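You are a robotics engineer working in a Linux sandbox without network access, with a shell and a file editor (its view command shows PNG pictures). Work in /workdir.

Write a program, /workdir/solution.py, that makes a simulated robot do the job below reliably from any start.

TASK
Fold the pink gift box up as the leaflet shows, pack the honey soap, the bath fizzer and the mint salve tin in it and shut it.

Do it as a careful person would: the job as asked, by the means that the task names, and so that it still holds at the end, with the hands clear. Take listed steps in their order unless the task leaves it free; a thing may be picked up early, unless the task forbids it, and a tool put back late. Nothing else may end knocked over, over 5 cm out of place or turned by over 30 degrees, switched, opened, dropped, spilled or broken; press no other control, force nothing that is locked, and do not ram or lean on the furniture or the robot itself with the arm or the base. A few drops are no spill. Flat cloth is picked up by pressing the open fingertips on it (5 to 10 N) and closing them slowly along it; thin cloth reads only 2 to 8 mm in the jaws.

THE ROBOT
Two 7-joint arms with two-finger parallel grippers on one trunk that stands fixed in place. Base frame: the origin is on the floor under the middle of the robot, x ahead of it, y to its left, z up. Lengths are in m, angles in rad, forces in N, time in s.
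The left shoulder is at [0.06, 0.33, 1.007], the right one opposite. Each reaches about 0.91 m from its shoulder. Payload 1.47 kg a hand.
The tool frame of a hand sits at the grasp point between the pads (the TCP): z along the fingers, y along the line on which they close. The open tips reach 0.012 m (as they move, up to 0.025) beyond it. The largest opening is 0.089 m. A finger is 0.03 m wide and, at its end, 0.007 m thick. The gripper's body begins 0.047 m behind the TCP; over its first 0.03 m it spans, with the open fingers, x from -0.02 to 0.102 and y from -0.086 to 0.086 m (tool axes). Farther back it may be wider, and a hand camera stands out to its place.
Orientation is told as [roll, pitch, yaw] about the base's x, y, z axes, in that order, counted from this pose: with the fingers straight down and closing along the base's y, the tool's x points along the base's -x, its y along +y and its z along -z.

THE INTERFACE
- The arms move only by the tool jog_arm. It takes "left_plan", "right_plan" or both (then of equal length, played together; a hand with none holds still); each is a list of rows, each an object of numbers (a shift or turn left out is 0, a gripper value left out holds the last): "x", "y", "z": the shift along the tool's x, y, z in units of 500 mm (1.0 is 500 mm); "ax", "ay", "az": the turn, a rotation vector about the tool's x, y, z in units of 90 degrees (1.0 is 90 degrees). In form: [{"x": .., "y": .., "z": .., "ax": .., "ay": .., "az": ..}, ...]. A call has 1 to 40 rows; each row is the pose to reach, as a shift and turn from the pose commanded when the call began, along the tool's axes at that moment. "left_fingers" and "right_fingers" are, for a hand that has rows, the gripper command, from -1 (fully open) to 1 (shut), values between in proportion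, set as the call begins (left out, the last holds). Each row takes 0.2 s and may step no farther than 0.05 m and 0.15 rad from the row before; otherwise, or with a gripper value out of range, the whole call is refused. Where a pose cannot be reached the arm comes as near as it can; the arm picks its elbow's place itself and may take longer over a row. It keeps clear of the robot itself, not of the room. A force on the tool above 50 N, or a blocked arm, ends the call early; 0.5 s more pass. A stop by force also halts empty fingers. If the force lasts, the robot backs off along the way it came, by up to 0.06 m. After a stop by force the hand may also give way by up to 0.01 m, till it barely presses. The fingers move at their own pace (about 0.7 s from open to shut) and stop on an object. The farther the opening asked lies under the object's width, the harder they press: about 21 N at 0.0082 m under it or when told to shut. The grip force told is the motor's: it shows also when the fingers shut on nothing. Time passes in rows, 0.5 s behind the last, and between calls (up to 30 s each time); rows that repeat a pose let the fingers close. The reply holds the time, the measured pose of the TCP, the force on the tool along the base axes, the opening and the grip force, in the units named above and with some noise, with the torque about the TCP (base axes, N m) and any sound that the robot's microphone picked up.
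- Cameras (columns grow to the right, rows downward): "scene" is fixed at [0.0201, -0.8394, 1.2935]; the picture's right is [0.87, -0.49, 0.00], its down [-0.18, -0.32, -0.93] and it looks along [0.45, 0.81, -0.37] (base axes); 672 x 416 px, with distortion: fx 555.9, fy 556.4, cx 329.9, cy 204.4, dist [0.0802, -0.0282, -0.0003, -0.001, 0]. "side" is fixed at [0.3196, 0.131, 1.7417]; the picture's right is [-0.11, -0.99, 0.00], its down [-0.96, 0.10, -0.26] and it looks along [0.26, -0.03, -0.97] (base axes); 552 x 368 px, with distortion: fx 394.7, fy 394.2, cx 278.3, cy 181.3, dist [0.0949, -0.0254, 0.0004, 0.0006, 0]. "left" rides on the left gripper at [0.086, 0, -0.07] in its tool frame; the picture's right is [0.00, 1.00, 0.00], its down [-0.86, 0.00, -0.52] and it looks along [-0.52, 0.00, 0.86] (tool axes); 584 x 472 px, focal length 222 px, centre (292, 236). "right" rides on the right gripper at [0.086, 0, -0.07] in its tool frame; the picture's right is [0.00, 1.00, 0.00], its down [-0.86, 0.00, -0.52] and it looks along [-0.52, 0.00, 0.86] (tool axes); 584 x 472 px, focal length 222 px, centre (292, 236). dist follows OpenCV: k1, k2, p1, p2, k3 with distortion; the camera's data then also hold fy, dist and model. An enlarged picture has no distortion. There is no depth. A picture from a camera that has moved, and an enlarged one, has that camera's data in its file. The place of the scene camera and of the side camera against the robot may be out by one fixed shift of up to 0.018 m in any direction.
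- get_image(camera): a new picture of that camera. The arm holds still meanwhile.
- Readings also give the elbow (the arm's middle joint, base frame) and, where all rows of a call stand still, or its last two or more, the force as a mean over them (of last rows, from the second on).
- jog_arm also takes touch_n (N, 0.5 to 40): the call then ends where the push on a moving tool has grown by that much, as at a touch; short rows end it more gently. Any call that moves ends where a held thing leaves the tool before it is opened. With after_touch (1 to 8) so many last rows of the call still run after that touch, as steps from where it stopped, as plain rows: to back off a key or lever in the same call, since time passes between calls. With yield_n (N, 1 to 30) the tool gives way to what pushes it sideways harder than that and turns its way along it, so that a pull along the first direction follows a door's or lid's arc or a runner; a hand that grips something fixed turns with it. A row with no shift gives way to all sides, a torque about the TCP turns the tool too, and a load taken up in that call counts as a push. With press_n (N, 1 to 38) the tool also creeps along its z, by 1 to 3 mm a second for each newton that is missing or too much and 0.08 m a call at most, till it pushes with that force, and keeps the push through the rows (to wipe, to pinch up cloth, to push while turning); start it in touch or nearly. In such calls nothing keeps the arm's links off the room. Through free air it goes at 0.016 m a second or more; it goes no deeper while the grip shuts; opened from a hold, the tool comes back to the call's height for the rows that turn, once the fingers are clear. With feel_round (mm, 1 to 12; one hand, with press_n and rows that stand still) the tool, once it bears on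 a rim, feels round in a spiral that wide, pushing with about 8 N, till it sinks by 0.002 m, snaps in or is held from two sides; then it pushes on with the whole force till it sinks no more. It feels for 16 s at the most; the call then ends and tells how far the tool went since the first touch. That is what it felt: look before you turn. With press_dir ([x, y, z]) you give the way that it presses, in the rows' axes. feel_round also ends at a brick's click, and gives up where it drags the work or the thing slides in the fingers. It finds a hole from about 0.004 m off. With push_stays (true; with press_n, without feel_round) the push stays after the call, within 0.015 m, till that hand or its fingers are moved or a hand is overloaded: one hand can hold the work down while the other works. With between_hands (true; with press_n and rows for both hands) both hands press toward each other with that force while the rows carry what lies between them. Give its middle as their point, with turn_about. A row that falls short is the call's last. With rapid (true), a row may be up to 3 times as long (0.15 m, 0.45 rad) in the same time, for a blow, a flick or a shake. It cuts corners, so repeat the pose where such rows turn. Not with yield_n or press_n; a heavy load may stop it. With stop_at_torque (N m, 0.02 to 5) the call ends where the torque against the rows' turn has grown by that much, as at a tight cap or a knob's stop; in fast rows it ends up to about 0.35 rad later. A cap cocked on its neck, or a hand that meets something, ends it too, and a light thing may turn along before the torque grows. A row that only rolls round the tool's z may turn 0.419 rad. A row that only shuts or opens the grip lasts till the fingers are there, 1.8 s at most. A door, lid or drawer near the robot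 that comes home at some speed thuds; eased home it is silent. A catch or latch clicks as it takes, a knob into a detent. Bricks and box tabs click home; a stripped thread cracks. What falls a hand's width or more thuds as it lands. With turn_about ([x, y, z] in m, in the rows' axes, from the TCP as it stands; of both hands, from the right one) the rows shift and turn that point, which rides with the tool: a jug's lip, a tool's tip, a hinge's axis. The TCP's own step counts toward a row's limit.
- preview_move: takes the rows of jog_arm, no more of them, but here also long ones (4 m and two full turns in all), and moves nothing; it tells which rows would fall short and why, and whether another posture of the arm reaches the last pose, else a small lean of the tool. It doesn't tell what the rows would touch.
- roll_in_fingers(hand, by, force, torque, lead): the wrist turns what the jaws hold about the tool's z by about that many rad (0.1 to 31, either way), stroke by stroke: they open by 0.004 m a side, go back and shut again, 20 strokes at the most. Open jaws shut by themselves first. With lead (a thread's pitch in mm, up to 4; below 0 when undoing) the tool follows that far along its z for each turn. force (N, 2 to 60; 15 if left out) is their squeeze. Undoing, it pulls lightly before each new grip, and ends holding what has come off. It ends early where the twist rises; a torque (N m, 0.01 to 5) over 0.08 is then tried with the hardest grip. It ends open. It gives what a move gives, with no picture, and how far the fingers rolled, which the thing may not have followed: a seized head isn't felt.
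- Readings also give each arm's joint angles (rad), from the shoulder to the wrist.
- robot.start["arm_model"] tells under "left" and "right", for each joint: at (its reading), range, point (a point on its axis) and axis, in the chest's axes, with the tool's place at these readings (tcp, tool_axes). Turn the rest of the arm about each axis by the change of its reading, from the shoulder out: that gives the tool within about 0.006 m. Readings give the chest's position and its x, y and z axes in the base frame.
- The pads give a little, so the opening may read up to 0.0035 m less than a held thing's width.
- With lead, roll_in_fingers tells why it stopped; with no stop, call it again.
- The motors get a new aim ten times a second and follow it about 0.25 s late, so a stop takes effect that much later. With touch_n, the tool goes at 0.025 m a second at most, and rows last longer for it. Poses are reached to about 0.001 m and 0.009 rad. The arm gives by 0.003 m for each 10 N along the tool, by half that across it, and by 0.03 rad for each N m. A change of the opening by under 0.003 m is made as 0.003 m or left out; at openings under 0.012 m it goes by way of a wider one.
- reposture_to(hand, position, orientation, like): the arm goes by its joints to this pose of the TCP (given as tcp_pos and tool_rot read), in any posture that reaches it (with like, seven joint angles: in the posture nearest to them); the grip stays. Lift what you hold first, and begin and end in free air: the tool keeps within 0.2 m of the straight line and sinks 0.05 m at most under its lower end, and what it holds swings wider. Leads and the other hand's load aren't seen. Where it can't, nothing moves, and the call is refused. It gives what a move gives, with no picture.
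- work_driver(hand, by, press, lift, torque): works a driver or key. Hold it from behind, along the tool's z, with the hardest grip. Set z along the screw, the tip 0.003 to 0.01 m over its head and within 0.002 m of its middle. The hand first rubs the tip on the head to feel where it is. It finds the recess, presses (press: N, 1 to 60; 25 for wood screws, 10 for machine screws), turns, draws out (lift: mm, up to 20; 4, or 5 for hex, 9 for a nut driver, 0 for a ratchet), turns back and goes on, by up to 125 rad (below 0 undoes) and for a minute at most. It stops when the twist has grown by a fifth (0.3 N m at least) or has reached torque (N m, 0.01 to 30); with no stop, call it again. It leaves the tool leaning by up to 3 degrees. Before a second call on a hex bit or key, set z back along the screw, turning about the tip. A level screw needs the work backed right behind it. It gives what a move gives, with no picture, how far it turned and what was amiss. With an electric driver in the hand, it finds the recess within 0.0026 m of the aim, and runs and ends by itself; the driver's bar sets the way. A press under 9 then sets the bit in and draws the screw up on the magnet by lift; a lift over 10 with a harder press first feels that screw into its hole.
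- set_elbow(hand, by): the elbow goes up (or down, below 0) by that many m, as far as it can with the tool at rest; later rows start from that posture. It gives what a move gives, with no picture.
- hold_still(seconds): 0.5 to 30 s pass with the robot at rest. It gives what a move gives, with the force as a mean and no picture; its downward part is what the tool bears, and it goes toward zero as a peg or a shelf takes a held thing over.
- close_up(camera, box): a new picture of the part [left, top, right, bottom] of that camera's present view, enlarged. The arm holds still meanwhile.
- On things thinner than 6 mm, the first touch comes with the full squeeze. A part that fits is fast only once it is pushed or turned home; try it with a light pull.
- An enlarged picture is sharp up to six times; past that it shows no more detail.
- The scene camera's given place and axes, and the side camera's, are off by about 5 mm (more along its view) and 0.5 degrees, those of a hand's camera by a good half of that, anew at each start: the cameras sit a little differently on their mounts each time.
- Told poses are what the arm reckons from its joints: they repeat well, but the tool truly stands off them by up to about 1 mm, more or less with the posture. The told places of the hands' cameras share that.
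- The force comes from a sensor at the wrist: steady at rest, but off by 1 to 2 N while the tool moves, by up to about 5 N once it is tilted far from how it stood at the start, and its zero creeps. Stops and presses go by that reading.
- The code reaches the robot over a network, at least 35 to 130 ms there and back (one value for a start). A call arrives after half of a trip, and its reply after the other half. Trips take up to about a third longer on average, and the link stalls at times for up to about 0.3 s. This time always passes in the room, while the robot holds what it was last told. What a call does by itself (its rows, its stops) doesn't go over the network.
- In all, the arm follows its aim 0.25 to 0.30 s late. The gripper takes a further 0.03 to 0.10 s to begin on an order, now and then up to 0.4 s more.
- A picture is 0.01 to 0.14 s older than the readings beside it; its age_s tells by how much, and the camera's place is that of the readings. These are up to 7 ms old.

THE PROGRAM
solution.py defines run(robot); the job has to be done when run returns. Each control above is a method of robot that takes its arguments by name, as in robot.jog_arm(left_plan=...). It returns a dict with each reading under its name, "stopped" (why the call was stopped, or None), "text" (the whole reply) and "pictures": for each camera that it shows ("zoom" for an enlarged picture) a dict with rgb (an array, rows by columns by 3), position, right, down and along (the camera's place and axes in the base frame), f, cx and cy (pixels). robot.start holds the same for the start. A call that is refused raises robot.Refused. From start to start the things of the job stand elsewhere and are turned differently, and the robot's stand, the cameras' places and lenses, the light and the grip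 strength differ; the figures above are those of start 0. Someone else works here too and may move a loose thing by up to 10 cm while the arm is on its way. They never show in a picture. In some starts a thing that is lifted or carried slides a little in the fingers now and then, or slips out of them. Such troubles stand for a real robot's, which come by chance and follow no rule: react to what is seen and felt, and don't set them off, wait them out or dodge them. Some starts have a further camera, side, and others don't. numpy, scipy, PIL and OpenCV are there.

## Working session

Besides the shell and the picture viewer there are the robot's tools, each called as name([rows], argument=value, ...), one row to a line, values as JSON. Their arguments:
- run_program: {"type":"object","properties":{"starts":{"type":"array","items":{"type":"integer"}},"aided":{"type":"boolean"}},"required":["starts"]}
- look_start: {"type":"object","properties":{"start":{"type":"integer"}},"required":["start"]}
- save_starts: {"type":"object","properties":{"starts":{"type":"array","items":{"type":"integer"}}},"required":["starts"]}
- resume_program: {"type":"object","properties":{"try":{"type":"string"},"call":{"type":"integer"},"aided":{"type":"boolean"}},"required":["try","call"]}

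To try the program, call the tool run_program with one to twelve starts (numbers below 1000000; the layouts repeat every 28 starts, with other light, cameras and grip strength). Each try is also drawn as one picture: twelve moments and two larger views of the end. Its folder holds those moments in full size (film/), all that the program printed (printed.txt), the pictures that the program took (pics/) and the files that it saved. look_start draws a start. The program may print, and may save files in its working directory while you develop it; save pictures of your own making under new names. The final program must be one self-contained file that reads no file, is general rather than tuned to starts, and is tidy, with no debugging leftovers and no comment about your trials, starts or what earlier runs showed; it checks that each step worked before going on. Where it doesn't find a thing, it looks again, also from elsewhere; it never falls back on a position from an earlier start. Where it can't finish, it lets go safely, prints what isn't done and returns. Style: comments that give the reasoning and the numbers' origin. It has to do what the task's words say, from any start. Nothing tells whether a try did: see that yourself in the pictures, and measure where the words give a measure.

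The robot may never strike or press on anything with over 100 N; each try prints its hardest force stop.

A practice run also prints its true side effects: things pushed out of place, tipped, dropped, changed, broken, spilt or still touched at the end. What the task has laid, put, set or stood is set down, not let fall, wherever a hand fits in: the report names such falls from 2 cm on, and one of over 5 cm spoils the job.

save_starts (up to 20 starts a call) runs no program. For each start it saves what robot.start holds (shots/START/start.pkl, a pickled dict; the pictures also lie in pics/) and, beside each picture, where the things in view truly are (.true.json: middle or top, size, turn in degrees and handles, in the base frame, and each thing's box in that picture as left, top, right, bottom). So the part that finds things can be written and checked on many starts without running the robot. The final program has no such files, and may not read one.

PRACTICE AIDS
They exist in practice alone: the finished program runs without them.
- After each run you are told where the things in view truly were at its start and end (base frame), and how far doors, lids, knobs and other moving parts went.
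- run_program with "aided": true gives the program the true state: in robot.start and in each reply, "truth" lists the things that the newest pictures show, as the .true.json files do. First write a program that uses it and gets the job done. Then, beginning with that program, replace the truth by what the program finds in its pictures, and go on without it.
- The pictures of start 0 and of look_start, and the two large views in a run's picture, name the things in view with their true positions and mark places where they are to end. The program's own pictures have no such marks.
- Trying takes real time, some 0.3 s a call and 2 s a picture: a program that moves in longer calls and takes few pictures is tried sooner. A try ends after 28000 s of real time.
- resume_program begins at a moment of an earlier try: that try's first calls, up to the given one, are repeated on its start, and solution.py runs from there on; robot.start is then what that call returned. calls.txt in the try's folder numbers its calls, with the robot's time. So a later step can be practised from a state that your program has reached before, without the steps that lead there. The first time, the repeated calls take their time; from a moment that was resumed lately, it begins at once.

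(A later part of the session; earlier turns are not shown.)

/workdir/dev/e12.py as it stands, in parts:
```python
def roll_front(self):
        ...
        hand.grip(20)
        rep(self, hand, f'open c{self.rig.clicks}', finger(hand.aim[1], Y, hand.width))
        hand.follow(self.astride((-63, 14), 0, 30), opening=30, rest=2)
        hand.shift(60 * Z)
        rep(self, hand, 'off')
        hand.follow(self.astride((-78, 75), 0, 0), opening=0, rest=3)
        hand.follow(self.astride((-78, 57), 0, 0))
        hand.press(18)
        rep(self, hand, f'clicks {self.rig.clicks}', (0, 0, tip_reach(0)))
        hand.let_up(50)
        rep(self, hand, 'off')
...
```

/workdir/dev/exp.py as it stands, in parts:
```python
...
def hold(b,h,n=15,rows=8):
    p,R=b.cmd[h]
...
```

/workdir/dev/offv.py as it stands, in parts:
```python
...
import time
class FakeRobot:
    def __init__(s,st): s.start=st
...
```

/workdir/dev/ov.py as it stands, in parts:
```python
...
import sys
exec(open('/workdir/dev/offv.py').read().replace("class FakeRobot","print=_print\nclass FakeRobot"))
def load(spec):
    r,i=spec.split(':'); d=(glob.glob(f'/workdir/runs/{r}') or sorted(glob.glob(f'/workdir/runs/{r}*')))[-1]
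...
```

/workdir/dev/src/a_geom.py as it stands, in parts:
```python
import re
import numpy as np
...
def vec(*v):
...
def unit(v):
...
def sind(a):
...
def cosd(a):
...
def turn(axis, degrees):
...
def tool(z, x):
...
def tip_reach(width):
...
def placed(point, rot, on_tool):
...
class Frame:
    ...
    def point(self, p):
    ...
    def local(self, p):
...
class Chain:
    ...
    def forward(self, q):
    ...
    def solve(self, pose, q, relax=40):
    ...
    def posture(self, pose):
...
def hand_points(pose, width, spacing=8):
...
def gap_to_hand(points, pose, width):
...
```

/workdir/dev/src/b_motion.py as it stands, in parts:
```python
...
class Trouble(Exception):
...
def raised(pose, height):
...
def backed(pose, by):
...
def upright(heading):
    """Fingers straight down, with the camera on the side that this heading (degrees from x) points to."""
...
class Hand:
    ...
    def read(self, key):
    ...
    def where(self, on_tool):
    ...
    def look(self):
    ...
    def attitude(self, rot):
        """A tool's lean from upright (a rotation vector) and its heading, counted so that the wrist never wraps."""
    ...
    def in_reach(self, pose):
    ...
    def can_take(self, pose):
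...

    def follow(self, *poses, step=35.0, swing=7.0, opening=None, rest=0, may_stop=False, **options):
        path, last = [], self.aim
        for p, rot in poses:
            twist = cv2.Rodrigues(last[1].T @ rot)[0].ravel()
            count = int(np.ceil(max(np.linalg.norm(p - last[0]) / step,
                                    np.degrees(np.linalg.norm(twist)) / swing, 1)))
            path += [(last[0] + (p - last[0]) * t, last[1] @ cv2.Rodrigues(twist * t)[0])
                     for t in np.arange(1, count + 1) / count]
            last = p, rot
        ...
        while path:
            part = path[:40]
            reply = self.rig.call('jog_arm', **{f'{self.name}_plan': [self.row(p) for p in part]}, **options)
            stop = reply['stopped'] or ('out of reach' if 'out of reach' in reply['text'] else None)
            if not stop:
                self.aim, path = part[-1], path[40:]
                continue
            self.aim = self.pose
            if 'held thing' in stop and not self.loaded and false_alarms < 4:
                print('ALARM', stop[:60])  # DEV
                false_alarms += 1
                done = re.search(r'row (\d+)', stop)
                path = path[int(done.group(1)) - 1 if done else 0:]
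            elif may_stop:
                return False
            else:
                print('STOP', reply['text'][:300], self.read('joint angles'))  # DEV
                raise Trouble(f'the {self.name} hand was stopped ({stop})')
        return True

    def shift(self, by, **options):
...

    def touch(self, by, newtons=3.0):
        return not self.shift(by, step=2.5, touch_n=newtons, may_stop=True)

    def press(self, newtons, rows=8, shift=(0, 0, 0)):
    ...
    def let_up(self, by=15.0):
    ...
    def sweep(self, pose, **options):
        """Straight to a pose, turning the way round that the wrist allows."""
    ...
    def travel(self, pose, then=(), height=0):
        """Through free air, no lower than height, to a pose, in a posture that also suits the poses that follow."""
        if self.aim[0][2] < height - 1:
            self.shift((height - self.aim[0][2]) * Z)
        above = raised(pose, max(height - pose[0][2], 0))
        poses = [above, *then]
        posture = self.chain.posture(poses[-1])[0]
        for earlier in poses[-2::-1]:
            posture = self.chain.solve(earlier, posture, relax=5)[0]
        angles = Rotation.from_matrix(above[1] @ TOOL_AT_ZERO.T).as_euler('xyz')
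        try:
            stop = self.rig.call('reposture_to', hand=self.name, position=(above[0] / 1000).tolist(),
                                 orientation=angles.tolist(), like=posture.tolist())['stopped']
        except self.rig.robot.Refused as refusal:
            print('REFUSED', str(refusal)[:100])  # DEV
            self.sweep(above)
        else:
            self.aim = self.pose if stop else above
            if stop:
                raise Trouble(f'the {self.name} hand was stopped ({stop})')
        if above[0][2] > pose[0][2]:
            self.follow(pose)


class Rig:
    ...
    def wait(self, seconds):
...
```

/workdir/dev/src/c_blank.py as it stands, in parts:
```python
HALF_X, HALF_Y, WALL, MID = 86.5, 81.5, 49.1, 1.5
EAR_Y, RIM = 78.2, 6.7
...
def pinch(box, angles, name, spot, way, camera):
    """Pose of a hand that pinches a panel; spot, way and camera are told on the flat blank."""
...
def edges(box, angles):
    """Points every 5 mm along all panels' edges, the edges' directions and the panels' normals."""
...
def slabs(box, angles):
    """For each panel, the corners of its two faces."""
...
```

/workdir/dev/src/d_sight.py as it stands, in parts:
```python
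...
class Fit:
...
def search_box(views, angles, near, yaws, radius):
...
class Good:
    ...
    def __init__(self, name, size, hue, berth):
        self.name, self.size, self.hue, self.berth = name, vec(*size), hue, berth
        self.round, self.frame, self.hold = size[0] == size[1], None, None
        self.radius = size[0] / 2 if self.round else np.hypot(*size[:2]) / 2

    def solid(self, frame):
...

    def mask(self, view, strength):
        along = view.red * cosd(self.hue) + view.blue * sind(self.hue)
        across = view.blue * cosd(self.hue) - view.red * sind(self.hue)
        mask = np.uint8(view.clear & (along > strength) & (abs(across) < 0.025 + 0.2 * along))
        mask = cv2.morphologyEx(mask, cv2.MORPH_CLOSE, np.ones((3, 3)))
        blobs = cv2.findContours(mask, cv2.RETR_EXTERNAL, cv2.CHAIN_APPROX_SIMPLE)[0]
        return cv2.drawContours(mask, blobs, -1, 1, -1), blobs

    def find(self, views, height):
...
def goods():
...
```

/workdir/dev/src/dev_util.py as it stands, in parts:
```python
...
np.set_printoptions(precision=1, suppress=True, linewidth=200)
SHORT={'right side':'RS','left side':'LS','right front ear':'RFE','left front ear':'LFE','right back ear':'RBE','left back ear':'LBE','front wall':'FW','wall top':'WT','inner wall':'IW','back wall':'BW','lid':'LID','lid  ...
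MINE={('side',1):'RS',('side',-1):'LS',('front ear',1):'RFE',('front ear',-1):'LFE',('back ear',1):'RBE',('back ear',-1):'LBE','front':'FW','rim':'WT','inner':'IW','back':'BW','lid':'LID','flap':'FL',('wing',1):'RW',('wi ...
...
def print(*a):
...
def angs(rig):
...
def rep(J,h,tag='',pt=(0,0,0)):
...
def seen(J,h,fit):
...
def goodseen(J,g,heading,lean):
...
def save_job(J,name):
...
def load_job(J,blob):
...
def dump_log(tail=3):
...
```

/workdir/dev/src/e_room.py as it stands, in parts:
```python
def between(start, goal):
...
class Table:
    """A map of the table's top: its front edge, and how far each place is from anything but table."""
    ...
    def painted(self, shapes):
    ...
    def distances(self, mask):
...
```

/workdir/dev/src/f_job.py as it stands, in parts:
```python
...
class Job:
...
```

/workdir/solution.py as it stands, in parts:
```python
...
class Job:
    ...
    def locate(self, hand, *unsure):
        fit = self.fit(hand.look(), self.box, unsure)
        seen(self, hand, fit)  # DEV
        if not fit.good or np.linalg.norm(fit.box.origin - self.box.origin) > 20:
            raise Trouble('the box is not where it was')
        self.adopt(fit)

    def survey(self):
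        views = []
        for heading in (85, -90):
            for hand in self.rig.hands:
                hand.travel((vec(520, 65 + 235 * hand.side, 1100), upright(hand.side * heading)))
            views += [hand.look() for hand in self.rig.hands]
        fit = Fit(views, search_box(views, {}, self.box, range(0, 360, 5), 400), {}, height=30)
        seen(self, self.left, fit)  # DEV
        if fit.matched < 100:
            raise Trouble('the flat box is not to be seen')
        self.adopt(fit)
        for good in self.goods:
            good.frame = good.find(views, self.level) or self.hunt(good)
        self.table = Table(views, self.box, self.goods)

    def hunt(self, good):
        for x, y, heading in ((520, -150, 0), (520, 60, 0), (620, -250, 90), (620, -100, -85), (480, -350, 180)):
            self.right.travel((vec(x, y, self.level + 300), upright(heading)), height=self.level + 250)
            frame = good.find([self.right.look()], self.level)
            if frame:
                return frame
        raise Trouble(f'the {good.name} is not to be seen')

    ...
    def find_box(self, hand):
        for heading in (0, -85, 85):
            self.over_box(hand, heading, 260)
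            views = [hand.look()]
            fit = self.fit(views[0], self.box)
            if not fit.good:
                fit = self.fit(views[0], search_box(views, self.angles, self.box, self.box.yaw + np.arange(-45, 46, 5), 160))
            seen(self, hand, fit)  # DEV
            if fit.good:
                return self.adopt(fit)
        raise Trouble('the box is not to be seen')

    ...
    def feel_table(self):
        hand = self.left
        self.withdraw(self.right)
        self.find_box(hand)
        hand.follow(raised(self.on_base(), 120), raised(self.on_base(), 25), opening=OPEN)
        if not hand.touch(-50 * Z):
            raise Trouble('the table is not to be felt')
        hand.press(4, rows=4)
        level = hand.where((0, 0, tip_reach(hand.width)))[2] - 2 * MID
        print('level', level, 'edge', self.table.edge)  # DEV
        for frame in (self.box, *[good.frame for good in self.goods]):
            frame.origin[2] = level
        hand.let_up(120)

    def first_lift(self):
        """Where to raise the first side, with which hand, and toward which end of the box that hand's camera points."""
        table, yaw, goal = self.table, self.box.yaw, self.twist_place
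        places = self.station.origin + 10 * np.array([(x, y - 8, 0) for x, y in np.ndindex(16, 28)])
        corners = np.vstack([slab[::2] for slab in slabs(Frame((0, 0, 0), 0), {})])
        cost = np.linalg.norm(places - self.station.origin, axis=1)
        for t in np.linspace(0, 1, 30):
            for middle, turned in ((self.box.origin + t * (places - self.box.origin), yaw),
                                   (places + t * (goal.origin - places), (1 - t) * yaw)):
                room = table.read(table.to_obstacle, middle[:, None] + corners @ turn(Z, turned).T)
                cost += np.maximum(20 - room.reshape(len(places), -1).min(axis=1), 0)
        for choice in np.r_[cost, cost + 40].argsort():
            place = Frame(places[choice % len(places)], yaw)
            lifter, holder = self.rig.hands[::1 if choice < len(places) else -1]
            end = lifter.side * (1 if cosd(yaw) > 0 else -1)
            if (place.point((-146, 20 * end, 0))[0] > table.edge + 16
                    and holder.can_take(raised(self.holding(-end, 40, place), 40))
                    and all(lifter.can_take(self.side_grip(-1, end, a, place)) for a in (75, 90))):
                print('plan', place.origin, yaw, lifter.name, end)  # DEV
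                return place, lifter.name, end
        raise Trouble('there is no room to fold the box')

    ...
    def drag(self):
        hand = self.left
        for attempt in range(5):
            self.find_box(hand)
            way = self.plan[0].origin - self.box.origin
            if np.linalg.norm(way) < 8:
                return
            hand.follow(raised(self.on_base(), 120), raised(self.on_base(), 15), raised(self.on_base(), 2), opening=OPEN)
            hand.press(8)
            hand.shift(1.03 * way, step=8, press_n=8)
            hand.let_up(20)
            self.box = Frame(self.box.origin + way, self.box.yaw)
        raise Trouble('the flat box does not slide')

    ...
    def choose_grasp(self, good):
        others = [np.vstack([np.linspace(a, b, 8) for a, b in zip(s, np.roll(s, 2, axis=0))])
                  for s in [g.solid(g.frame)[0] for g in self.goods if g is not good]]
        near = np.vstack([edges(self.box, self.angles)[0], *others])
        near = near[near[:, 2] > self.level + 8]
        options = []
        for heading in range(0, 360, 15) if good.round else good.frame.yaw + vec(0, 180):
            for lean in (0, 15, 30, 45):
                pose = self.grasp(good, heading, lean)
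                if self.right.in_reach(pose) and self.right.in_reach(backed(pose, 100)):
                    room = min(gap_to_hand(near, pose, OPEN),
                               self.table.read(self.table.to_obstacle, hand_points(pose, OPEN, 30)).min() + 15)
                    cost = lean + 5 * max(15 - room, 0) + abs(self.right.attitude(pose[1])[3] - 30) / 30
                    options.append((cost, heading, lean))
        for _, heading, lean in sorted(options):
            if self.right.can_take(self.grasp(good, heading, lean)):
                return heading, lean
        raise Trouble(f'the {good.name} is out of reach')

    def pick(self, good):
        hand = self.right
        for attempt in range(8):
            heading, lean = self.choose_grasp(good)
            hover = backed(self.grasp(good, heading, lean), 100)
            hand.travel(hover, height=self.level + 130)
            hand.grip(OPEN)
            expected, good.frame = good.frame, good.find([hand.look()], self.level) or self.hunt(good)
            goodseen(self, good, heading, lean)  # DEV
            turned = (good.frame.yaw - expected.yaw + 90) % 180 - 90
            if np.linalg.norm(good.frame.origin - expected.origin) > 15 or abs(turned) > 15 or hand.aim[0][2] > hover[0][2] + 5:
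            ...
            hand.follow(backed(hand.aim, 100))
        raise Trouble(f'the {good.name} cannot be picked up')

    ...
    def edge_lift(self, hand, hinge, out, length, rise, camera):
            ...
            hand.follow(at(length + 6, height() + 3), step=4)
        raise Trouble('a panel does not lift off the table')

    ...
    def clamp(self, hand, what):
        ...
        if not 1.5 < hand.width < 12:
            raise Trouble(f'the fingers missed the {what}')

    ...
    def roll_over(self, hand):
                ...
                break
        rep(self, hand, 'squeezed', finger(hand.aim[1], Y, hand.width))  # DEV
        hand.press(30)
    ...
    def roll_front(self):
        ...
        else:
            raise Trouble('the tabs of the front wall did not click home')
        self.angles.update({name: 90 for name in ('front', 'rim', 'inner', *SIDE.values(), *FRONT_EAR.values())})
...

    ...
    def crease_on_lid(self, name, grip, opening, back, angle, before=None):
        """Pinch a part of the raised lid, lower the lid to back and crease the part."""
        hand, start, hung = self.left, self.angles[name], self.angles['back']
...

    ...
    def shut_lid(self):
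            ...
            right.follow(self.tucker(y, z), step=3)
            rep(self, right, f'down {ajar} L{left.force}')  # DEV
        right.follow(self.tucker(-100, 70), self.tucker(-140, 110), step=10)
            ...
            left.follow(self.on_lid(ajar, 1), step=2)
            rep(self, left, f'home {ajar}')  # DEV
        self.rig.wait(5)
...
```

View /workdir/dev/t.png

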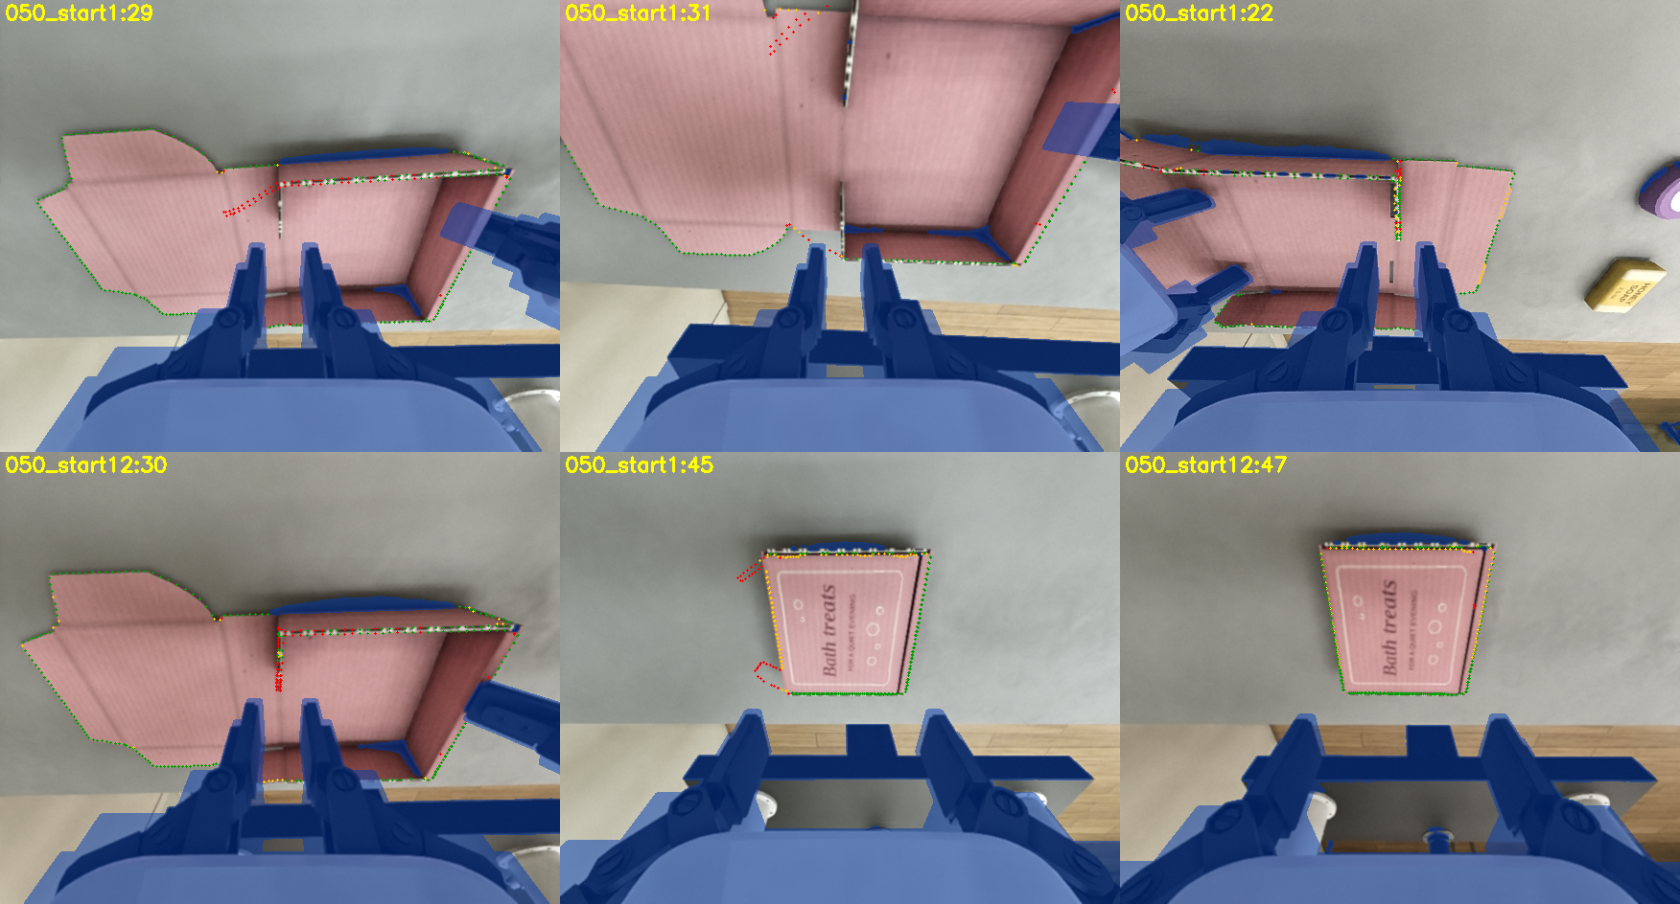

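```bash
cd /workdir && tail -8 runs/050_start13/calls.txt | cut -c1-400; cat dev/off.py; cat > dev/o11.py <<'E'
exec(open('/workdir/dev/offv.py').read().replace("class FakeRobot","print=_print\nclass FakeRobot"))
tag,h,pic,st=pickle.load(open('/workdir/runs/050_start13/v012.pkl','rb'))
J=Job(FakeRobot(st)); load_job(J,open('/workdir/runs/050_start13/job_calibrate_both.pkl','rb').read())
np.set_printoptions(precision=2)
print(J.box.origin,J.box.yaw,J.right.chain.points[0],J.right.chain.low,J.right.chain.high)
for hand in J.rig.hands:
  for heading in (-85,0,85):
    pose=J.box.origin+180*Z,upright(heading*hand.side)
    while not hand.in_reach(pose) or pose[0][0]>575: pose=pose[0]+10*unit((hand.chain.points[0]-pose[0])*(1,1,0)),pose[1]
    print(hand.name,heading*hand.side,pose[0],hand.chain.posture(pose))
E
python3 dev/o11.py
```

```text
51 92.1 s get_image
52 94.6 s reposture_to
53 94.7 s get_image
54 95.7 s jog_arm
55 98.7 s reposture_to
56 103.5 s jog_arm
57 103.6 s get_image
58 103.7 s close_up
import glob,pickle
src=''.join(open(f).read() for f in sorted(glob.glob('/workdir/dev/src/[a-z]_*.py'))+sorted(glob.glob('/workdir/dev/src/dev_*.py')))
exec(src)
CH={h:Chain(START0['arm_model'][h],START0['chest position'],START0['chest axes']) for h in HANDS}
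def mkJ(x,y,yaw=0):
    J=Folder.__new__(Folder); J.box=Frame((x,y,740),yaw); return J
def gap(a,wa,b,wb): return round(min(gap_to_hand(hand_points(a,wa,5),b,wb),gap_to_hand(hand_points(b,wb,5),a,wa)))
def wrist(h,pose):
    q,m=CH[h].posture(pose); P=CH[h].forward(q)[2]
    return round(m),np.round(q,1)
def box_points(box,ang,skip=()):
    out={}
    for n,(_,_,_,o) in PANELS.items():
        if n in skip: continue
        o=np.array(o,np.float32); lo,hi=o.min(0),o.max(0)
        g=[(x,y) for x in np.linspace(lo[0],hi[0],int((hi[0]-lo[0])/5)+2) for y in np.linspace(lo[1],hi[1],int((hi[1]-lo[1])/5)+2) if cv2.pointPolygonTest(o,(float(x),float(y)),True)>=-.01]
        r,t=folded(n,ang); out[n]=box.point(np.c_[np.array(g),np.full(len(g),1.5)]@r.T+t)
    return out
def check(h,pose,w,box,ang,skip=(),other=None,q0=None):
    g={n:gap_to_hand(p,pose,w)-1.5 for n,p in box_points(box,ang,skip).items()}; n=min(g,key=g.get)
    q,m=CH[h].posture(pose) if q0 is None else CH[h].solve(pose,q0,relax=0)
    P=CH[h].forward(q)[2]
    s=f"miss {m:.0f} q {np.round(q,1)} table {hand_points(pose,w)[:,2].min()-740:.0f} {n} {g[n]:.0f} wrist {np.round(P[5]).astype(int)} elbow z {P[3][2]:.0f}"
    if other: s+=f" hands {gap(pose,w,*other)}"
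    return q,s
TRAY={('side',1):90,('side',-1):90,('front ear',1):90,('front ear',-1):90,'front':90,'rim':90,'inner':90,('back ear',1):87,('back ear',-1):87}
[576.09 203.13 741.15] 15.926812883265981 [  59.9 -329.8 1007. ] [-3.05 -2.02 -3.05 -0.05 -3.05 -1.66 -3.05] [3.05 2.06 3.05 3.16 3.05 3.11 3.05]
left -85 [566.38 205.52 921.15] (array([ 0.24,  0.21,  0.  ,  1.91, -0.  ,  1.02, -1.24]), np.float64(0.02007604872788433))
left 0 [566.38 205.52 921.15] (array([ 0.25,  0.21, -0.01,  1.91,  0.  ,  1.02,  0.24]), np.float64(0.015243898498838317))
left 85 [566.38 205.52 921.15] (array([ 0.25,  0.21, -0.01,  1.91,  0.  ,  1.02,  1.72]), np.float64(0.022710655606400905))
right 85 [569.13 195.94 921.15] (array([ 0.8 ,  1.01,  0.01,  0.66, -0.01,  1.46, -0.68]), np.float64(25.873001660524338))
right 0 [569.13 195.94 921.15] (array([ 0.8 ,  0.96,  0.  ,  0.76, -0.  ,  1.39,  0.8 ]), np.float64(23.589985067501363))
right -85 [569.13 195.94 921.15] (array([ 0.8 ,  1.08, -0.  ,  0.54,  0.  ,  1.52,  2.28]), np.float64(29.175699735933804))
```

```bash
cd /workdir && cat > dev/o11.py <<'E'
exec(open('/workdir/dev/offv.py').read().replace("class FakeRobot","print=_print\nclass FakeRobot"))
tag,h,pic,st=pickle.load(open('/workdir/runs/050_start13/v012.pkl','rb'))
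J=Job(FakeRobot(st)); load_job(J,open('/workdir/runs/050_start13/job_calibrate_both.pkl','rb').read())
np.set_printoptions(precision=2)
hand=J.right; S=hand.chain.points[0]
print(hand.chain.forward(np.zeros(7))[2]-S, hand.chain.forward(np.zeros(7))[0]-S)
for z in (760,840,920,1000):
  q=None
  for r in range(620,800,15):
    pose=vec(S[0]+r*.7,S[1]+r*.714,z),upright(0)
    q,m=hand.chain.posture(pose); q2,m2=hand.chain.solve(pose,q,relax=0)
    for _ in range(5): q2,m2=hand.chain.solve(pose,q2,relax=0)
    x,y,zz=(S-pose[0])@pose[1]+247*Z
    print(z,r,round(np.hypot(np.hypot(x,y)-76,zz)),round(m,1),round(m2,1),round(q2[3],2),end=' | ')
    if m2>3: break
  print()
E
python3 dev/o11.py
```

```text
[[   0.      0.      0.  ]
 [  -0.      0.      0.  ]
 [  -0.06   -0.03  293.02]
 [  52.44   -0.01  292.98]
 [ -25.15    0.05  635.49]
 [ -25.15    0.05  635.49]
 [-101.1     0.01  732.47]] [-101.1    -0.06  882.27]
760 620 544 0.1 0.1 1.56 | 760 635 559 0.1 0.1 1.47 | 760 650 574 0.1 0.1 1.37 | 760 665 589 0.1 0.1 1.27 | 760 680 604 0.0 0.0 1.15 | 760 695 619 0.0 0.0 1.01 | 760 710 634 0.0 0.0 0.83 | 760 725 649 0.2 0.2 0.4 | 760 740 664 15.2 15.2 0.69 | 
840 620 550 0.0 0.0 1.52 | 840 635 565 0.1 0.1 1.43 | 840 650 579 0.1 0.1 1.34 | 840 665 594 0.1 0.1 1.23 | 840 680 609 0.0 0.0 1.1 | 840 695 624 0.0 0.0 0.95 | 840 710 639 0.0 0.0 0.75 | 840 725 654 4.7 4.7 0.49 | 
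920 620 567 0.1 0.1 1.42 | 920 635 581 0.1 0.1 1.32 | 920 650 596 0.1 0.1 1.22 | 920 665 610 0.0 0.0 1.09 | 920 680 625 0.0 0.0 0.95 | 920 695 639 0.0 0.0 0.74 | 920 710 654 4.6 4.6 0.49 | 
1000 620 595 0.1 0.1 1.23 | 1000 635 608 0.0 0.0 1.11 | 1000 650 622 0.0 0.0 0.98 | 1000 665 636 0.0 0.0 0.8 | 1000 680 650 0.8 0.8 0.4 | 1000 695 664 16.6 16.6 0.19 | 
```

```bash
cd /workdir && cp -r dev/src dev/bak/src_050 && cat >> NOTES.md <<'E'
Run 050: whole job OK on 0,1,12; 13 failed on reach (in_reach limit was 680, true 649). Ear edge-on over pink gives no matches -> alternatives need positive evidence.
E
python3 - <<'E'
import re
p='/workdir/dev/src/b_motion.py'; s=open(p).read()
s=s.replace("< 680","< 640")
s=s.replace("""            if 'held thing' in stop and not self.loaded and false_alarms < 4:""","""            if self.false_alarm(stop) and false_alarms < 4:""")
s=s.replace("""    def follow(self, *poses""","""    def false_alarm(self, stop):
        return 'held thing' in stop and not self.loaded

    def follow(self, *poses""")
s=s.replace("""    def touch(self, by""","""    def approach(self, pose):
        self.follow(pose, step=5, touch_n=12)

    def touch(self, by""")
s=s.replace("""        except self.rig.robot.Refused as refusal:
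            print('REFUSED', str(refusal)[:100])  # DEV
            self.sweep(above)
        else:
            self.aim = self.pose if stop else above
            if stop:
                raise Trouble(f'the {self.name} hand was stopped ({stop})')
""","""        except self.rig.robot.Refused:
            print('REFUSED', above[0])  # DEV
            self.sweep(above)
        else:
            self.aim = self.pose if stop else above
            if stop and self.false_alarm(stop):
                self.sweep(above)
            elif stop:
                raise Trouble(f'the {self.name} hand was stopped ({stop})')
""")
s=s.replace("print('STOP', reply['text'][:300], self.read('joint angles'))  # DEV","print('STOP', stop[:200], self.pose[0], self.force, self.read('joint angles'))  # DEV")
open(p,'w').write(s)

p='/workdir/dev/src/d_sight.py'; s=open(p).read()
s=s.replace("""        self.round, self.frame, self.hold = size[0] == size[1], None, None""","""        self.round, self.frame, self.hold = size[0] == size[1], None, None""")
s=s.replace("""    def mask(self, view, strength):""","""    def in_berth(self, box):
        return Frame(box.point((*self.berth, 2 * MID)), box.yaw + 90)

    def overlap(self, frame, other, its_frame):
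        shapes = [cv2.convexHull(np.float32(g.solid(f)[0][:, :2])) for g, f in ((self, frame), (other, its_frame))]
        return cv2.intersectConvexConvex(*shapes)[0]

    def mask(self, view, strength):""")
open(p,'w').write(s)
E
cat > dev/src/f_job.py <<'E'


OPEN = 89
SIDE, FRONT_EAR, BACK_EAR, WING = ({s: (name, s) for s in (-1, 1)} for name in ('side', 'front ear', 'back ear', 'wing'))
CURLED, HALF_ROLLED = {'front': 25, 'rim': 26, 'inner': 12}, {'front': 52, 'rim': 48, 'inner': 55}
SHUT = {'back': 90, 'lid': 90, 'flap': 90}


def likely_shapes(crease):
    if crease == 'front':
        return [dict.fromkeys(CURLED, 0), CURLED, HALF_ROLLED]
    if crease == 'lid':
        return [SHUT] + [{'back': back, 'lid': lid, 'flap': flap} for back, lid, flap in (
            (20, 0, 70), (37, 0, 70), (50, 0, 70), (50, 25, 70), (50, 48, 70), (70, 55, 70), (85, 65, 70), (88, 78, 90),
            (88, 85, 20))]
    ear = -10, 30, 60, 87
    angles = {'side': (0, 15, 45, 70, 88), 'front ear': ear, 'back ear': ear, 'back': (0, 12, 19, 26, 33, 40, 47),
              'wing': (0, 45, 70, 88), 'flap': (0, 25, 48, 70)}
    return [{crease: angle} for angle in angles[crease if isinstance(crease, str) else crease[0]]]


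def finger(rot, toward, width):
    return vec(0, np.sign(rot[:, 1] @ toward) * width / 2, tip_reach(width))


def at_rest(angle):
    return 0.68 * (angle - 17)


def check(condition, complaint):
    if not condition:
        raise Trouble(complaint)


class Job:
    def __init__(self, robot):
        self.rig = Rig(robot)
        self.left, self.right = self.rig.hands
        self.goods, self.carried = goods(), None
        self.box, self.angles = Frame((600, 150, 740), 0), {}
        self.locked, self.unsure = set(), ()
        self.table = self.to_work = self.plan = None

    # ---- places

    @property
    def level(self):
        return self.box.origin[2]

    @property
    def station(self):
        return Frame((515, 100, self.level), 0)

    @property
    def twist_place(self):
        return Frame((515, 150, self.level), 0)

    @property
    def last_place(self):
        return Frame((max(515, self.table.edge + 90), 100, self.level), 0)

    def box_is_at(self, place, degrees=5):
        return np.linalg.norm(self.box.origin - place.origin) < 20 and abs(self.box.yaw - place.yaw) < degrees

    def withdraw(self, *hands):
        for hand in hands:
            home = vec(430, 40 + 390 * hand.side, self.level + 260), upright(0)
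            if np.linalg.norm(hand.aim[0] - home[0]) > 1:
                hand.travel(home, height=self.level + 200)

    # ---- looking

    def work_on(self, *creases):
        self.unsure = creases
        self.angles = {name: 0 for crease in creases for name in likely_shapes(crease)[0]} | self.angles

    def fit(self, view, box):
        shapes = [shape for crease in self.unsure for shape in likely_shapes(crease)]
        unsure = {name for shape in shapes for name in shape}
        loose = {name: 8 if name in unsure else 2 for name in self.angles if name not in self.locked}
        best = Fit([view], box, self.angles, loose)
        for shape in shapes:
            fit = Fit([view], box, self.angles | {name: best.angles[name] for name in unsure} | shape, loose)
            if fit.score > best.score + 6 and fit.matched > best.matched + 3:
                best = fit
        return best

    def adopt(self, fit):
        self.box, self.angles = Frame(fit.box.origin, (fit.box.yaw + 100) % 360 - 100), fit.angles

    def locate(self, hand):
        view = hand.look()
        fit = self.fit(view, self.box)
        seen(self, hand, fit)  # DEV
        check(fit.good and np.linalg.norm(fit.box.origin - self.box.origin) < 20, 'the box is not where it was')
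        self.adopt(fit)
        return view

    def over_box(self, hand, heading=0, height=180):
        pose = self.box.origin + height * Z, upright(heading)
        while not hand.in_reach(pose) or pose[0][0] > self.station.origin[0] + 60:
            pose = pose[0] + 10 * unit((hand.chain.points[0] - pose[0]) * (1, 1, 0)), pose[1]
        hand.travel(pose, height=self.level + 180)

    def find_box(self):
        self.withdraw(self.right)
        for heading, spread in ((0, 45), (-85, 180), (85, 180)):
            self.over_box(self.left, heading, 260)
            view = self.left.look()
            fit = self.fit(view, self.box)
            if fit.share < 0.75:
                shapes = [{}] + [shape for crease in self.unsure[:1] for shape in likely_shapes(crease)]
                yaws = self.box.yaw + np.arange(-spread, spread + 1, 5)
                found = [Fit([view], search_box([view], self.angles | shape, self.box, yaws, 160), self.angles | shape)
                         for shape in shapes]
                fit = max(fit, self.fit(view, max(found, key=lambda f: f.score).box), key=lambda f: f.score)
            seen(self, self.left, fit)  # DEV
            if fit.good:
                self.adopt(fit)
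                for good in self.goods:
                    good.frame = good.find([view], self.level) or good.frame
                return
        raise Trouble('the box is not to be seen')

    def hunt(self, good):
        self.withdraw(self.left)
        for x, y, heading in ((520, -150, 0), (520, 60, 0), (620, -250, 90), (620, -100, -85), (480, -350, 180)):
            self.right.travel((vec(x, y, self.level + 300), upright(heading)), height=self.level + 250)
            frame = good.find([self.right.look()], self.level)
            if frame:
                return frame
        raise Trouble(f'the {good.name} is not to be seen')

    def survey(self):
        views = []
        for ahead in (520, 590, 440):
            for heading in (85, -90):
                for hand in self.rig.hands:
                    hand.travel((vec(ahead, 65 + 235 * hand.side, 1100), upright(hand.side * heading)))
                views += [hand.look() for hand in self.rig.hands]
            fit = Fit(views, search_box(views, {}, self.box, range(0, 360, 5), 400), {}, height=30)
            seen(self, self.left, fit)  # DEV
            if fit.good:
                break
        check(fit.good, 'the flat box is not to be seen')
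        self.adopt(fit)
        for good in self.goods:
            good.frame = good.find(views, self.level) or self.hunt(good)
        self.table = Table(views, self.box, self.goods)

    def calibrate(self):
        for hand in self.rig.hands:
            views = []
            for heading in (-85, 0, 85):
                self.over_box(hand, heading * hand.side)
                views.append(hand.look())
            before = hand.mount
            fit = Fit(views, self.box, {}, mounts=[hand])
            seen(self, hand, fit)  # DEV
            print('mount', hand.mount)  # DEV
            if fit.share < 0.75:
                hand.mount = before
                raise Trouble('the box is not where it was')
            self.adopt(fit)
            self.withdraw(hand)

    # ---- the goods

    def grasp(self, good, heading, lean, frame=None):
        return placed((frame or good.frame).origin + 7 * Z, upright(heading) @ turn(Y, lean),
                      (-min(lean / 3, 10), 0, tip_reach(good.size[1])))

    def choose_grasp(self, good):
        others = [np.vstack([np.linspace(a, b, 8) for a, b in zip(s, np.roll(s, 2, axis=0))])
                  for s in [g.solid(g.frame)[0] for g in self.goods if g is not good]]
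        near = np.vstack([edges(self.box, self.angles)[0], *others])
        near = near[near[:, 2] > self.level + 8]
        options = []
        for heading in range(0, 360, 15) if good.round else good.frame.yaw + vec(0, 180):
            for lean in (0, 15, 30, 45):
                pose = self.grasp(good, heading, lean)
                if not (self.right.in_reach(pose) and self.right.in_reach(backed(pose, 100))):
                    continue
                for opening in (OPEN, good.size[1] + 16):
                    room = min(gap_to_hand(near, pose, opening),
                               self.table.read(self.table.to_obstacle, hand_points(pose, opening, 30)).min() + 15)
                    cost = lean + 5 * max(15 - room, 0) + (OPEN - opening) / 4
                    options.append((cost + abs(self.right.attitude(pose[1])[3] - 30) / 30, heading, lean, opening))
        for _, heading, lean, opening in sorted(options):
            if self.right.can_take(self.grasp(good, heading, lean)):
                return heading, lean, opening
        raise Trouble(f'the {good.name} is out of reach')

    def pick(self, good):
        hand = self.right
        self.withdraw(self.left)
        for attempt in range(6):
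            heading, lean, opening = self.choose_grasp(good)
            hover = backed(self.grasp(good, heading, lean), 100)
            hand.travel(hover, height=self.level + 130)
            hand.grip(OPEN)
            expected, good.frame = good.frame, good.find([hand.look()], self.level) or self.hunt(good)
            goodseen(self, good, heading, lean)  # DEV
            turned = (good.frame.yaw - expected.yaw + 90) % 180 - 90 if not good.round else 0
            if np.linalg.norm(good.frame.origin - expected.origin) > 15 or abs(turned) > 15 or hand.aim[0][2] > hover[0][2] + 5:
                continue
            good.hold = heading + turned, lean
            pose = self.grasp(good, *good.hold)
            hand.follow(backed(pose, 60), opening=opening, rest=1)
            if hand.follow(pose, step=5, touch_n=8, may_stop=True):
                hand.grip(0)
                rep(self, hand, 'grasp')  # DEV
                if abs(hand.width - good.size[1]) < 6:
                    hand.loaded, self.carried = True, good
                    return
                hand.grip(opening)
            hand.follow(backed(hand.aim, 100))
        raise Trouble(f'the {good.name} cannot be picked up')

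    def set_down(self, frame):
        hand, good = self.right, self.carried

        def over(point, height):
            return self.grasp(good, frame.yaw, good.hold[1], Frame((*point[:2], height), 0))

        card, way = edges(self.box, self.angles)[0], np.linspace(hand.aim[0], frame.origin, 40)
        near = np.linalg.norm(card[:, :2] - way[:, None, :2], axis=2) < good.radius + 35
        low = self.level + 28
        heights = np.maximum((near * card[:, 2]).max(axis=1) + 13, low)
        free = np.argmax(np.r_[heights > low, True])
        if free:
            hand.follow((vec(*hand.aim[0][:2], over(way[0], low)[0][2]), hand.aim[1]), step=12)
            hand.sweep(over(way[free - 1], low), step=25)
        if free < len(way):
            above = over(frame.origin, heights.max())
            hand.follow((vec(*hand.aim[0][:2], above[0][2]), hand.aim[1]), step=20)
            hand.sweep(above, step=25)
        rep(self, hand, 'above')  # DEV
        pose = over(frame.origin, frame.origin[2])
        hand.follow(raised(pose, 16), step=5, touch_n=6)
        hand.touch(-22 * Z, 2.5)
        rep(self, hand, 'down')  # DEV
        check(abs(hand.width - good.size[1]) < 8, f'the {good.name} slipped out of the fingers')
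        hand.loaded, self.carried, good.frame = False, None, frame
        hand.grip(good.size[1] + 10)
        hand.follow(backed(hand.aim, 30), backed(hand.aim, 100), step=15)

    def put_aside(self):
        table, good = self.table, self.carried
        room = np.minimum(self.to_work, table.to_rim - 10)
        for other in self.goods:
            if other is not good:
                room = np.minimum(room, table.distances(table.painted(other.solid(other.frame))) - 15)
        reach = np.linalg.norm(table.grid[..., :2] - self.right.chain.points[0][:2], axis=2)
        cost = (np.linalg.norm(table.grid - good.frame.origin, axis=2) + 30 * np.maximum(good.radius + 30 - room, 0)
                + 30 * np.maximum(abs(reach - 540) - 130, 0))
        spot = table.grid[np.unravel_index(cost.argmin(), cost.shape)]
        self.set_down(Frame((*spot[:2], self.level), 45))

    def clear_way(self, frames, margin):
        table = self.table
        frames = frames + between(self.station, self.last_place)
        front = self.station.point([(x, y, 0) for x in (-45, 45) for y in (-225, 0)])
        self.to_work = table.distances(table.painted([front, *[s for f in frames for s in slabs(f, {})]]))
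        in_the_way = [good for good in self.goods if table.read(self.to_work, good.solid(good.frame)[0]).min() < margin]
        for good in in_the_way:
            self.pick(good)
            self.put_aside()
        if in_the_way:
            self.find_box()

    def is_packed(self, good):
        x, y, _ = self.box.local(good.solid(good.frame)[0]).T
        return abs(x).max() < 77 and y.min() > -65 and y.max() < 80 and all(
            good.overlap(good.frame, other, other.in_berth(self.box)) < 80 for other in self.goods if other is not good)

    def look_into_box(self):
        self.over_box(self.right)
        view = self.locate(self.right)
        for good in self.goods:
            frame = good.find([view], self.level)
            good.frame = frame or (self.hunt(good) if self.is_packed(good) else good.frame)
            print(good.name[:5], self.box.local(good.frame.origin)[:2], f'{good.share:.2f}', self.is_packed(good))  # DEV

    def pack(self):
        self.fetch(self.last_place)
        self.withdraw(self.left)
        for attempt in range(7):
            self.look_into_box()
            waiting = [good for good in self.goods if not self.is_packed(good)]
            if not waiting:
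                return
            good = min(waiting, key=lambda g: abs(self.box.local(g.frame.origin)).max() > HALF_X)
            self.pick(good)
            if good.hold[1] > 15:
                self.put_aside()
                self.pick(good)
            self.set_down(good.in_berth(self.box))
        raise Trouble('the goods do not stay in their places in the box')

    # ---- moving the flat box

    def on_base(self):
        return placed(self.box.point((0, 0, 2 * MID)), upright(0), (0, 0, tip_reach(OPEN)))

    def feel_table(self):
        hand = self.left
        self.find_box()
        hand.follow(raised(self.on_base(), 120), raised(self.on_base(), 30), opening=OPEN)
        check(hand.touch(-55 * Z), 'the table is not to be felt')
        hand.press(4, rows=4)
        level = hand.where((0, 0, tip_reach(hand.width)))[2] - 2 * MID
        print('level', level, 'edge', self.table.edge)  # DEV
        for frame in (self.box, *[good.frame for good in self.goods]):
            frame.origin[2] = level
        hand.let_up(120)
        self.over_box(hand)
        self.locate(hand)

    def plan_first_lift(self):
        """Where to raise the first side, with which hand, and toward which end of the box that hand's camera points."""
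        table, yaw, goal = self.table, self.box.yaw, self.twist_place
        places = self.station.origin + 10 * np.array([(x, y - 8, 0) for x, y in np.ndindex(16, 28)])
        corners = np.vstack([slab[::2] for slab in slabs(Frame((0, 0, 0), 0), {})])
        cost = np.linalg.norm(places - self.station.origin, axis=1)
        for t in np.linspace(0, 1, 30):
            for middle, turned in ((self.box.origin + t * (places - self.box.origin), yaw),
                                   (places + t * (goal.origin - places), (1 - t) * yaw)):
                room = table.read(table.to_obstacle, middle[:, None] + corners @ turn(Z, turned).T)
                cost += np.maximum(20 - room.reshape(len(places), -1).min(axis=1), 0)
        for choice in np.r_[cost, cost + 40].argsort():
            place = Frame(places[choice % len(places)], yaw)
            lifter, holder = self.rig.hands[::1 if choice < len(places) else -1]
            end = lifter.side * (1 if cosd(yaw) > 0 else -1)
            if (place.point((-146, 20 * end, 0))[0] > table.edge + 16
                    and holder.can_take(raised(self.holding(-end, 40, place), 40))
                    and all(lifter.can_take(self.side_grip(-1, end, a, place)) for a in (75, 90))):
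                print('plan', place.origin, yaw, lifter.name, end)  # DEV
                return place, lifter.name, end
        raise Trouble('there is no room to fold the box')

    def lay_out(self):
        hand = self.left
        self.plan = self.plan_first_lift()
        place = self.plan[0]
        for attempt in range(6):
            self.clear_way(between(self.box, place) + between(place, self.twist_place), 12 if attempt else 20)
            check(abs(self.box.yaw - place.yaw) < 12, 'the box has turned')
            way = place.origin - self.box.origin
            if np.linalg.norm(way) < 8:
                return
            hand.follow(raised(self.on_base(), 120), raised(self.on_base(), 25), opening=OPEN)
            hand.approach(raised(self.on_base(), 2))
            hand.press(8)
            hand.shift(1.03 * way, step=8, press_n=8)
            hand.let_up(20)
            self.box = Frame(self.box.origin + way, self.box.yaw)
            self.find_box()
        raise Trouble('the flat box does not slide')

    # ---- holding the box

    def holding(self, end, offset, box=None):
        box = box or self.box
        askew = (box.yaw + 90) % 180 - 90
        rot = turn(Z, np.clip(np.clip(askew, -15, 25) - askew, -25, 25)) @ tool(vec(0, -end * sind(33), -cosd(33)), end * Y)
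        return box.pose((0, end * offset, 13), rot, (0, 0, tip_reach(OPEN)))

    def hold_base(self, hand, end, newtons, offset=40, brace=(0, 0, 0)):
        spot = self.holding(end, offset)
        hand.travel(raised(spot, 130), height=self.level + 150)
        hand.follow(raised(spot, 80), raised(spot, 55), opening=OPEN)
        hand.approach(spot)
        hand.press(newtons)
        for _ in range(4):
            sideways = hand.force * vec(1, 1, 0) + self.box.rot @ brace
            if np.linalg.norm(sideways) < 2.5:
                break
            hand.press(newtons, rows=3, shift=sideways / 1.8)
        rep(self, hand, 'hold')  # DEV

    def leave_base(self, hand, end):
        hand.let_up(15)
        hand.follow(*[(hand.aim[0] + self.box.rot @ vec(0, end * y, z), hand.aim[1]) for y, z in ((60, 90), (140, 140))])

    def clamp(self, hand, what):
        hand.grip(0)
        rep(self, hand, 'pinch')  # DEV
        check(1.5 < hand.width < 12, f'the fingers missed the {what}')
        hand.loaded = True

    def take(self, hand, grip, opening, what, then=()):
        hand.travel(backed(grip(), 70), [grip(), *then], height=self.level + 100)
        hand.grip(opening)
        self.locate(hand)
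        hand.follow(backed(grip(), 70), backed(grip(), 40), step=15)
        hand.approach(grip())
        self.clamp(hand, what)

    def crease(self, hand, grip, start, angle, seconds):
        hand.follow(*[grip(a) for a in np.linspace(start, angle, 24)[1:]])
        self.rig.wait(seconds)
        rep(self, hand, 'twisted')  # DEV
        check(hand.width > 1.5, 'the card slipped out of the fingers')
        hand.follow(*[grip(a) for a in np.linspace(angle, at_rest(angle), 10)[1:]])

    def let_go(self, hand, away=75):
        hand.loaded = False
        hand.grip(24)
        hand.follow(backed(hand.aim, away))
        rep(self, hand, 'free')  # DEV

    def carry(self, hand, grip, goal):
        hand.follow(*[grip(frame) for frame in between(self.box, goal)[1:]], step=15)
        self.box = goal
        rep(self, hand, 'carried')  # DEV

    def side_grip(self, side, end, angle, box=None):
        return pinch(box or self.box, {SIDE[side]: angle}, SIDE[side], (side * (HALF_X + 32), end * 20), -side * X, end * Y)

    def take_side(self, hand, side, end):
        self.take(hand, lambda: self.side_grip(side, end, min(self.angles[SIDE[side]] + 12, 88)), 46, 'side')
        hand.follow(self.side_grip(side, end, 88), step=8)

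    def carry_by_side(self, hand, end, goal):
        self.carry(hand, lambda frame: self.side_grip(-1, end, 88, frame), goal)

    def take_first_side(self, goal):
        for hand, end in ((self.left, 1), (self.left, -1), (self.right, -1), (self.right, 1)):
            if all(hand.can_take(self.side_grip(-1, end, 88, frame)) for frame in between(self.box, goal)[::6]):
                self.withdraw(*[other for other in self.rig.hands if other is not hand])
                self.take_side(hand, -1, end)
                return hand, end
        raise Trouble('the box is out of reach')

    def front_grip(self, box=None):
        return (box or self.box).pose((0, -78.2, 20), tool(-Z, X), (0, 0, tip_reach(10)))

    def carry_by_front(self, goal):
        if not self.right.loaded:
            self.withdraw(self.left)
            self.take(self.right, self.front_grip, 30, 'front wall')
        self.carry(self.right, lambda frame: raised(self.front_grip(frame), 0.5), goal)

    def fetch(self, goal):
        if 'front' not in self.locked:
            self.clear_way(between(self.box, goal), 3)
        if self.box_is_at(goal):
            return
        if 'front' in self.locked:
            hand = self.right
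            self.carry_by_front(goal)
        else:
            hand, end = self.take_first_side(goal)
            self.carry_by_side(hand, end, goal)
        self.let_go(hand, 90)
        self.locate(hand)
        self.withdraw(hand)

    # ---- the sides

    def edge_lift(self, hand, crease, hinge, out, length, rise, ease, camera):
        """Raise a flat flap by the friction of one fingertip on its cut edge; ends beside the raised edge."""
        newtons, rot = 13, tool(-out * sind(5) - Z * cosd(5), camera)
        tip = finger(rot, out, 40)

        def at(reach, height):
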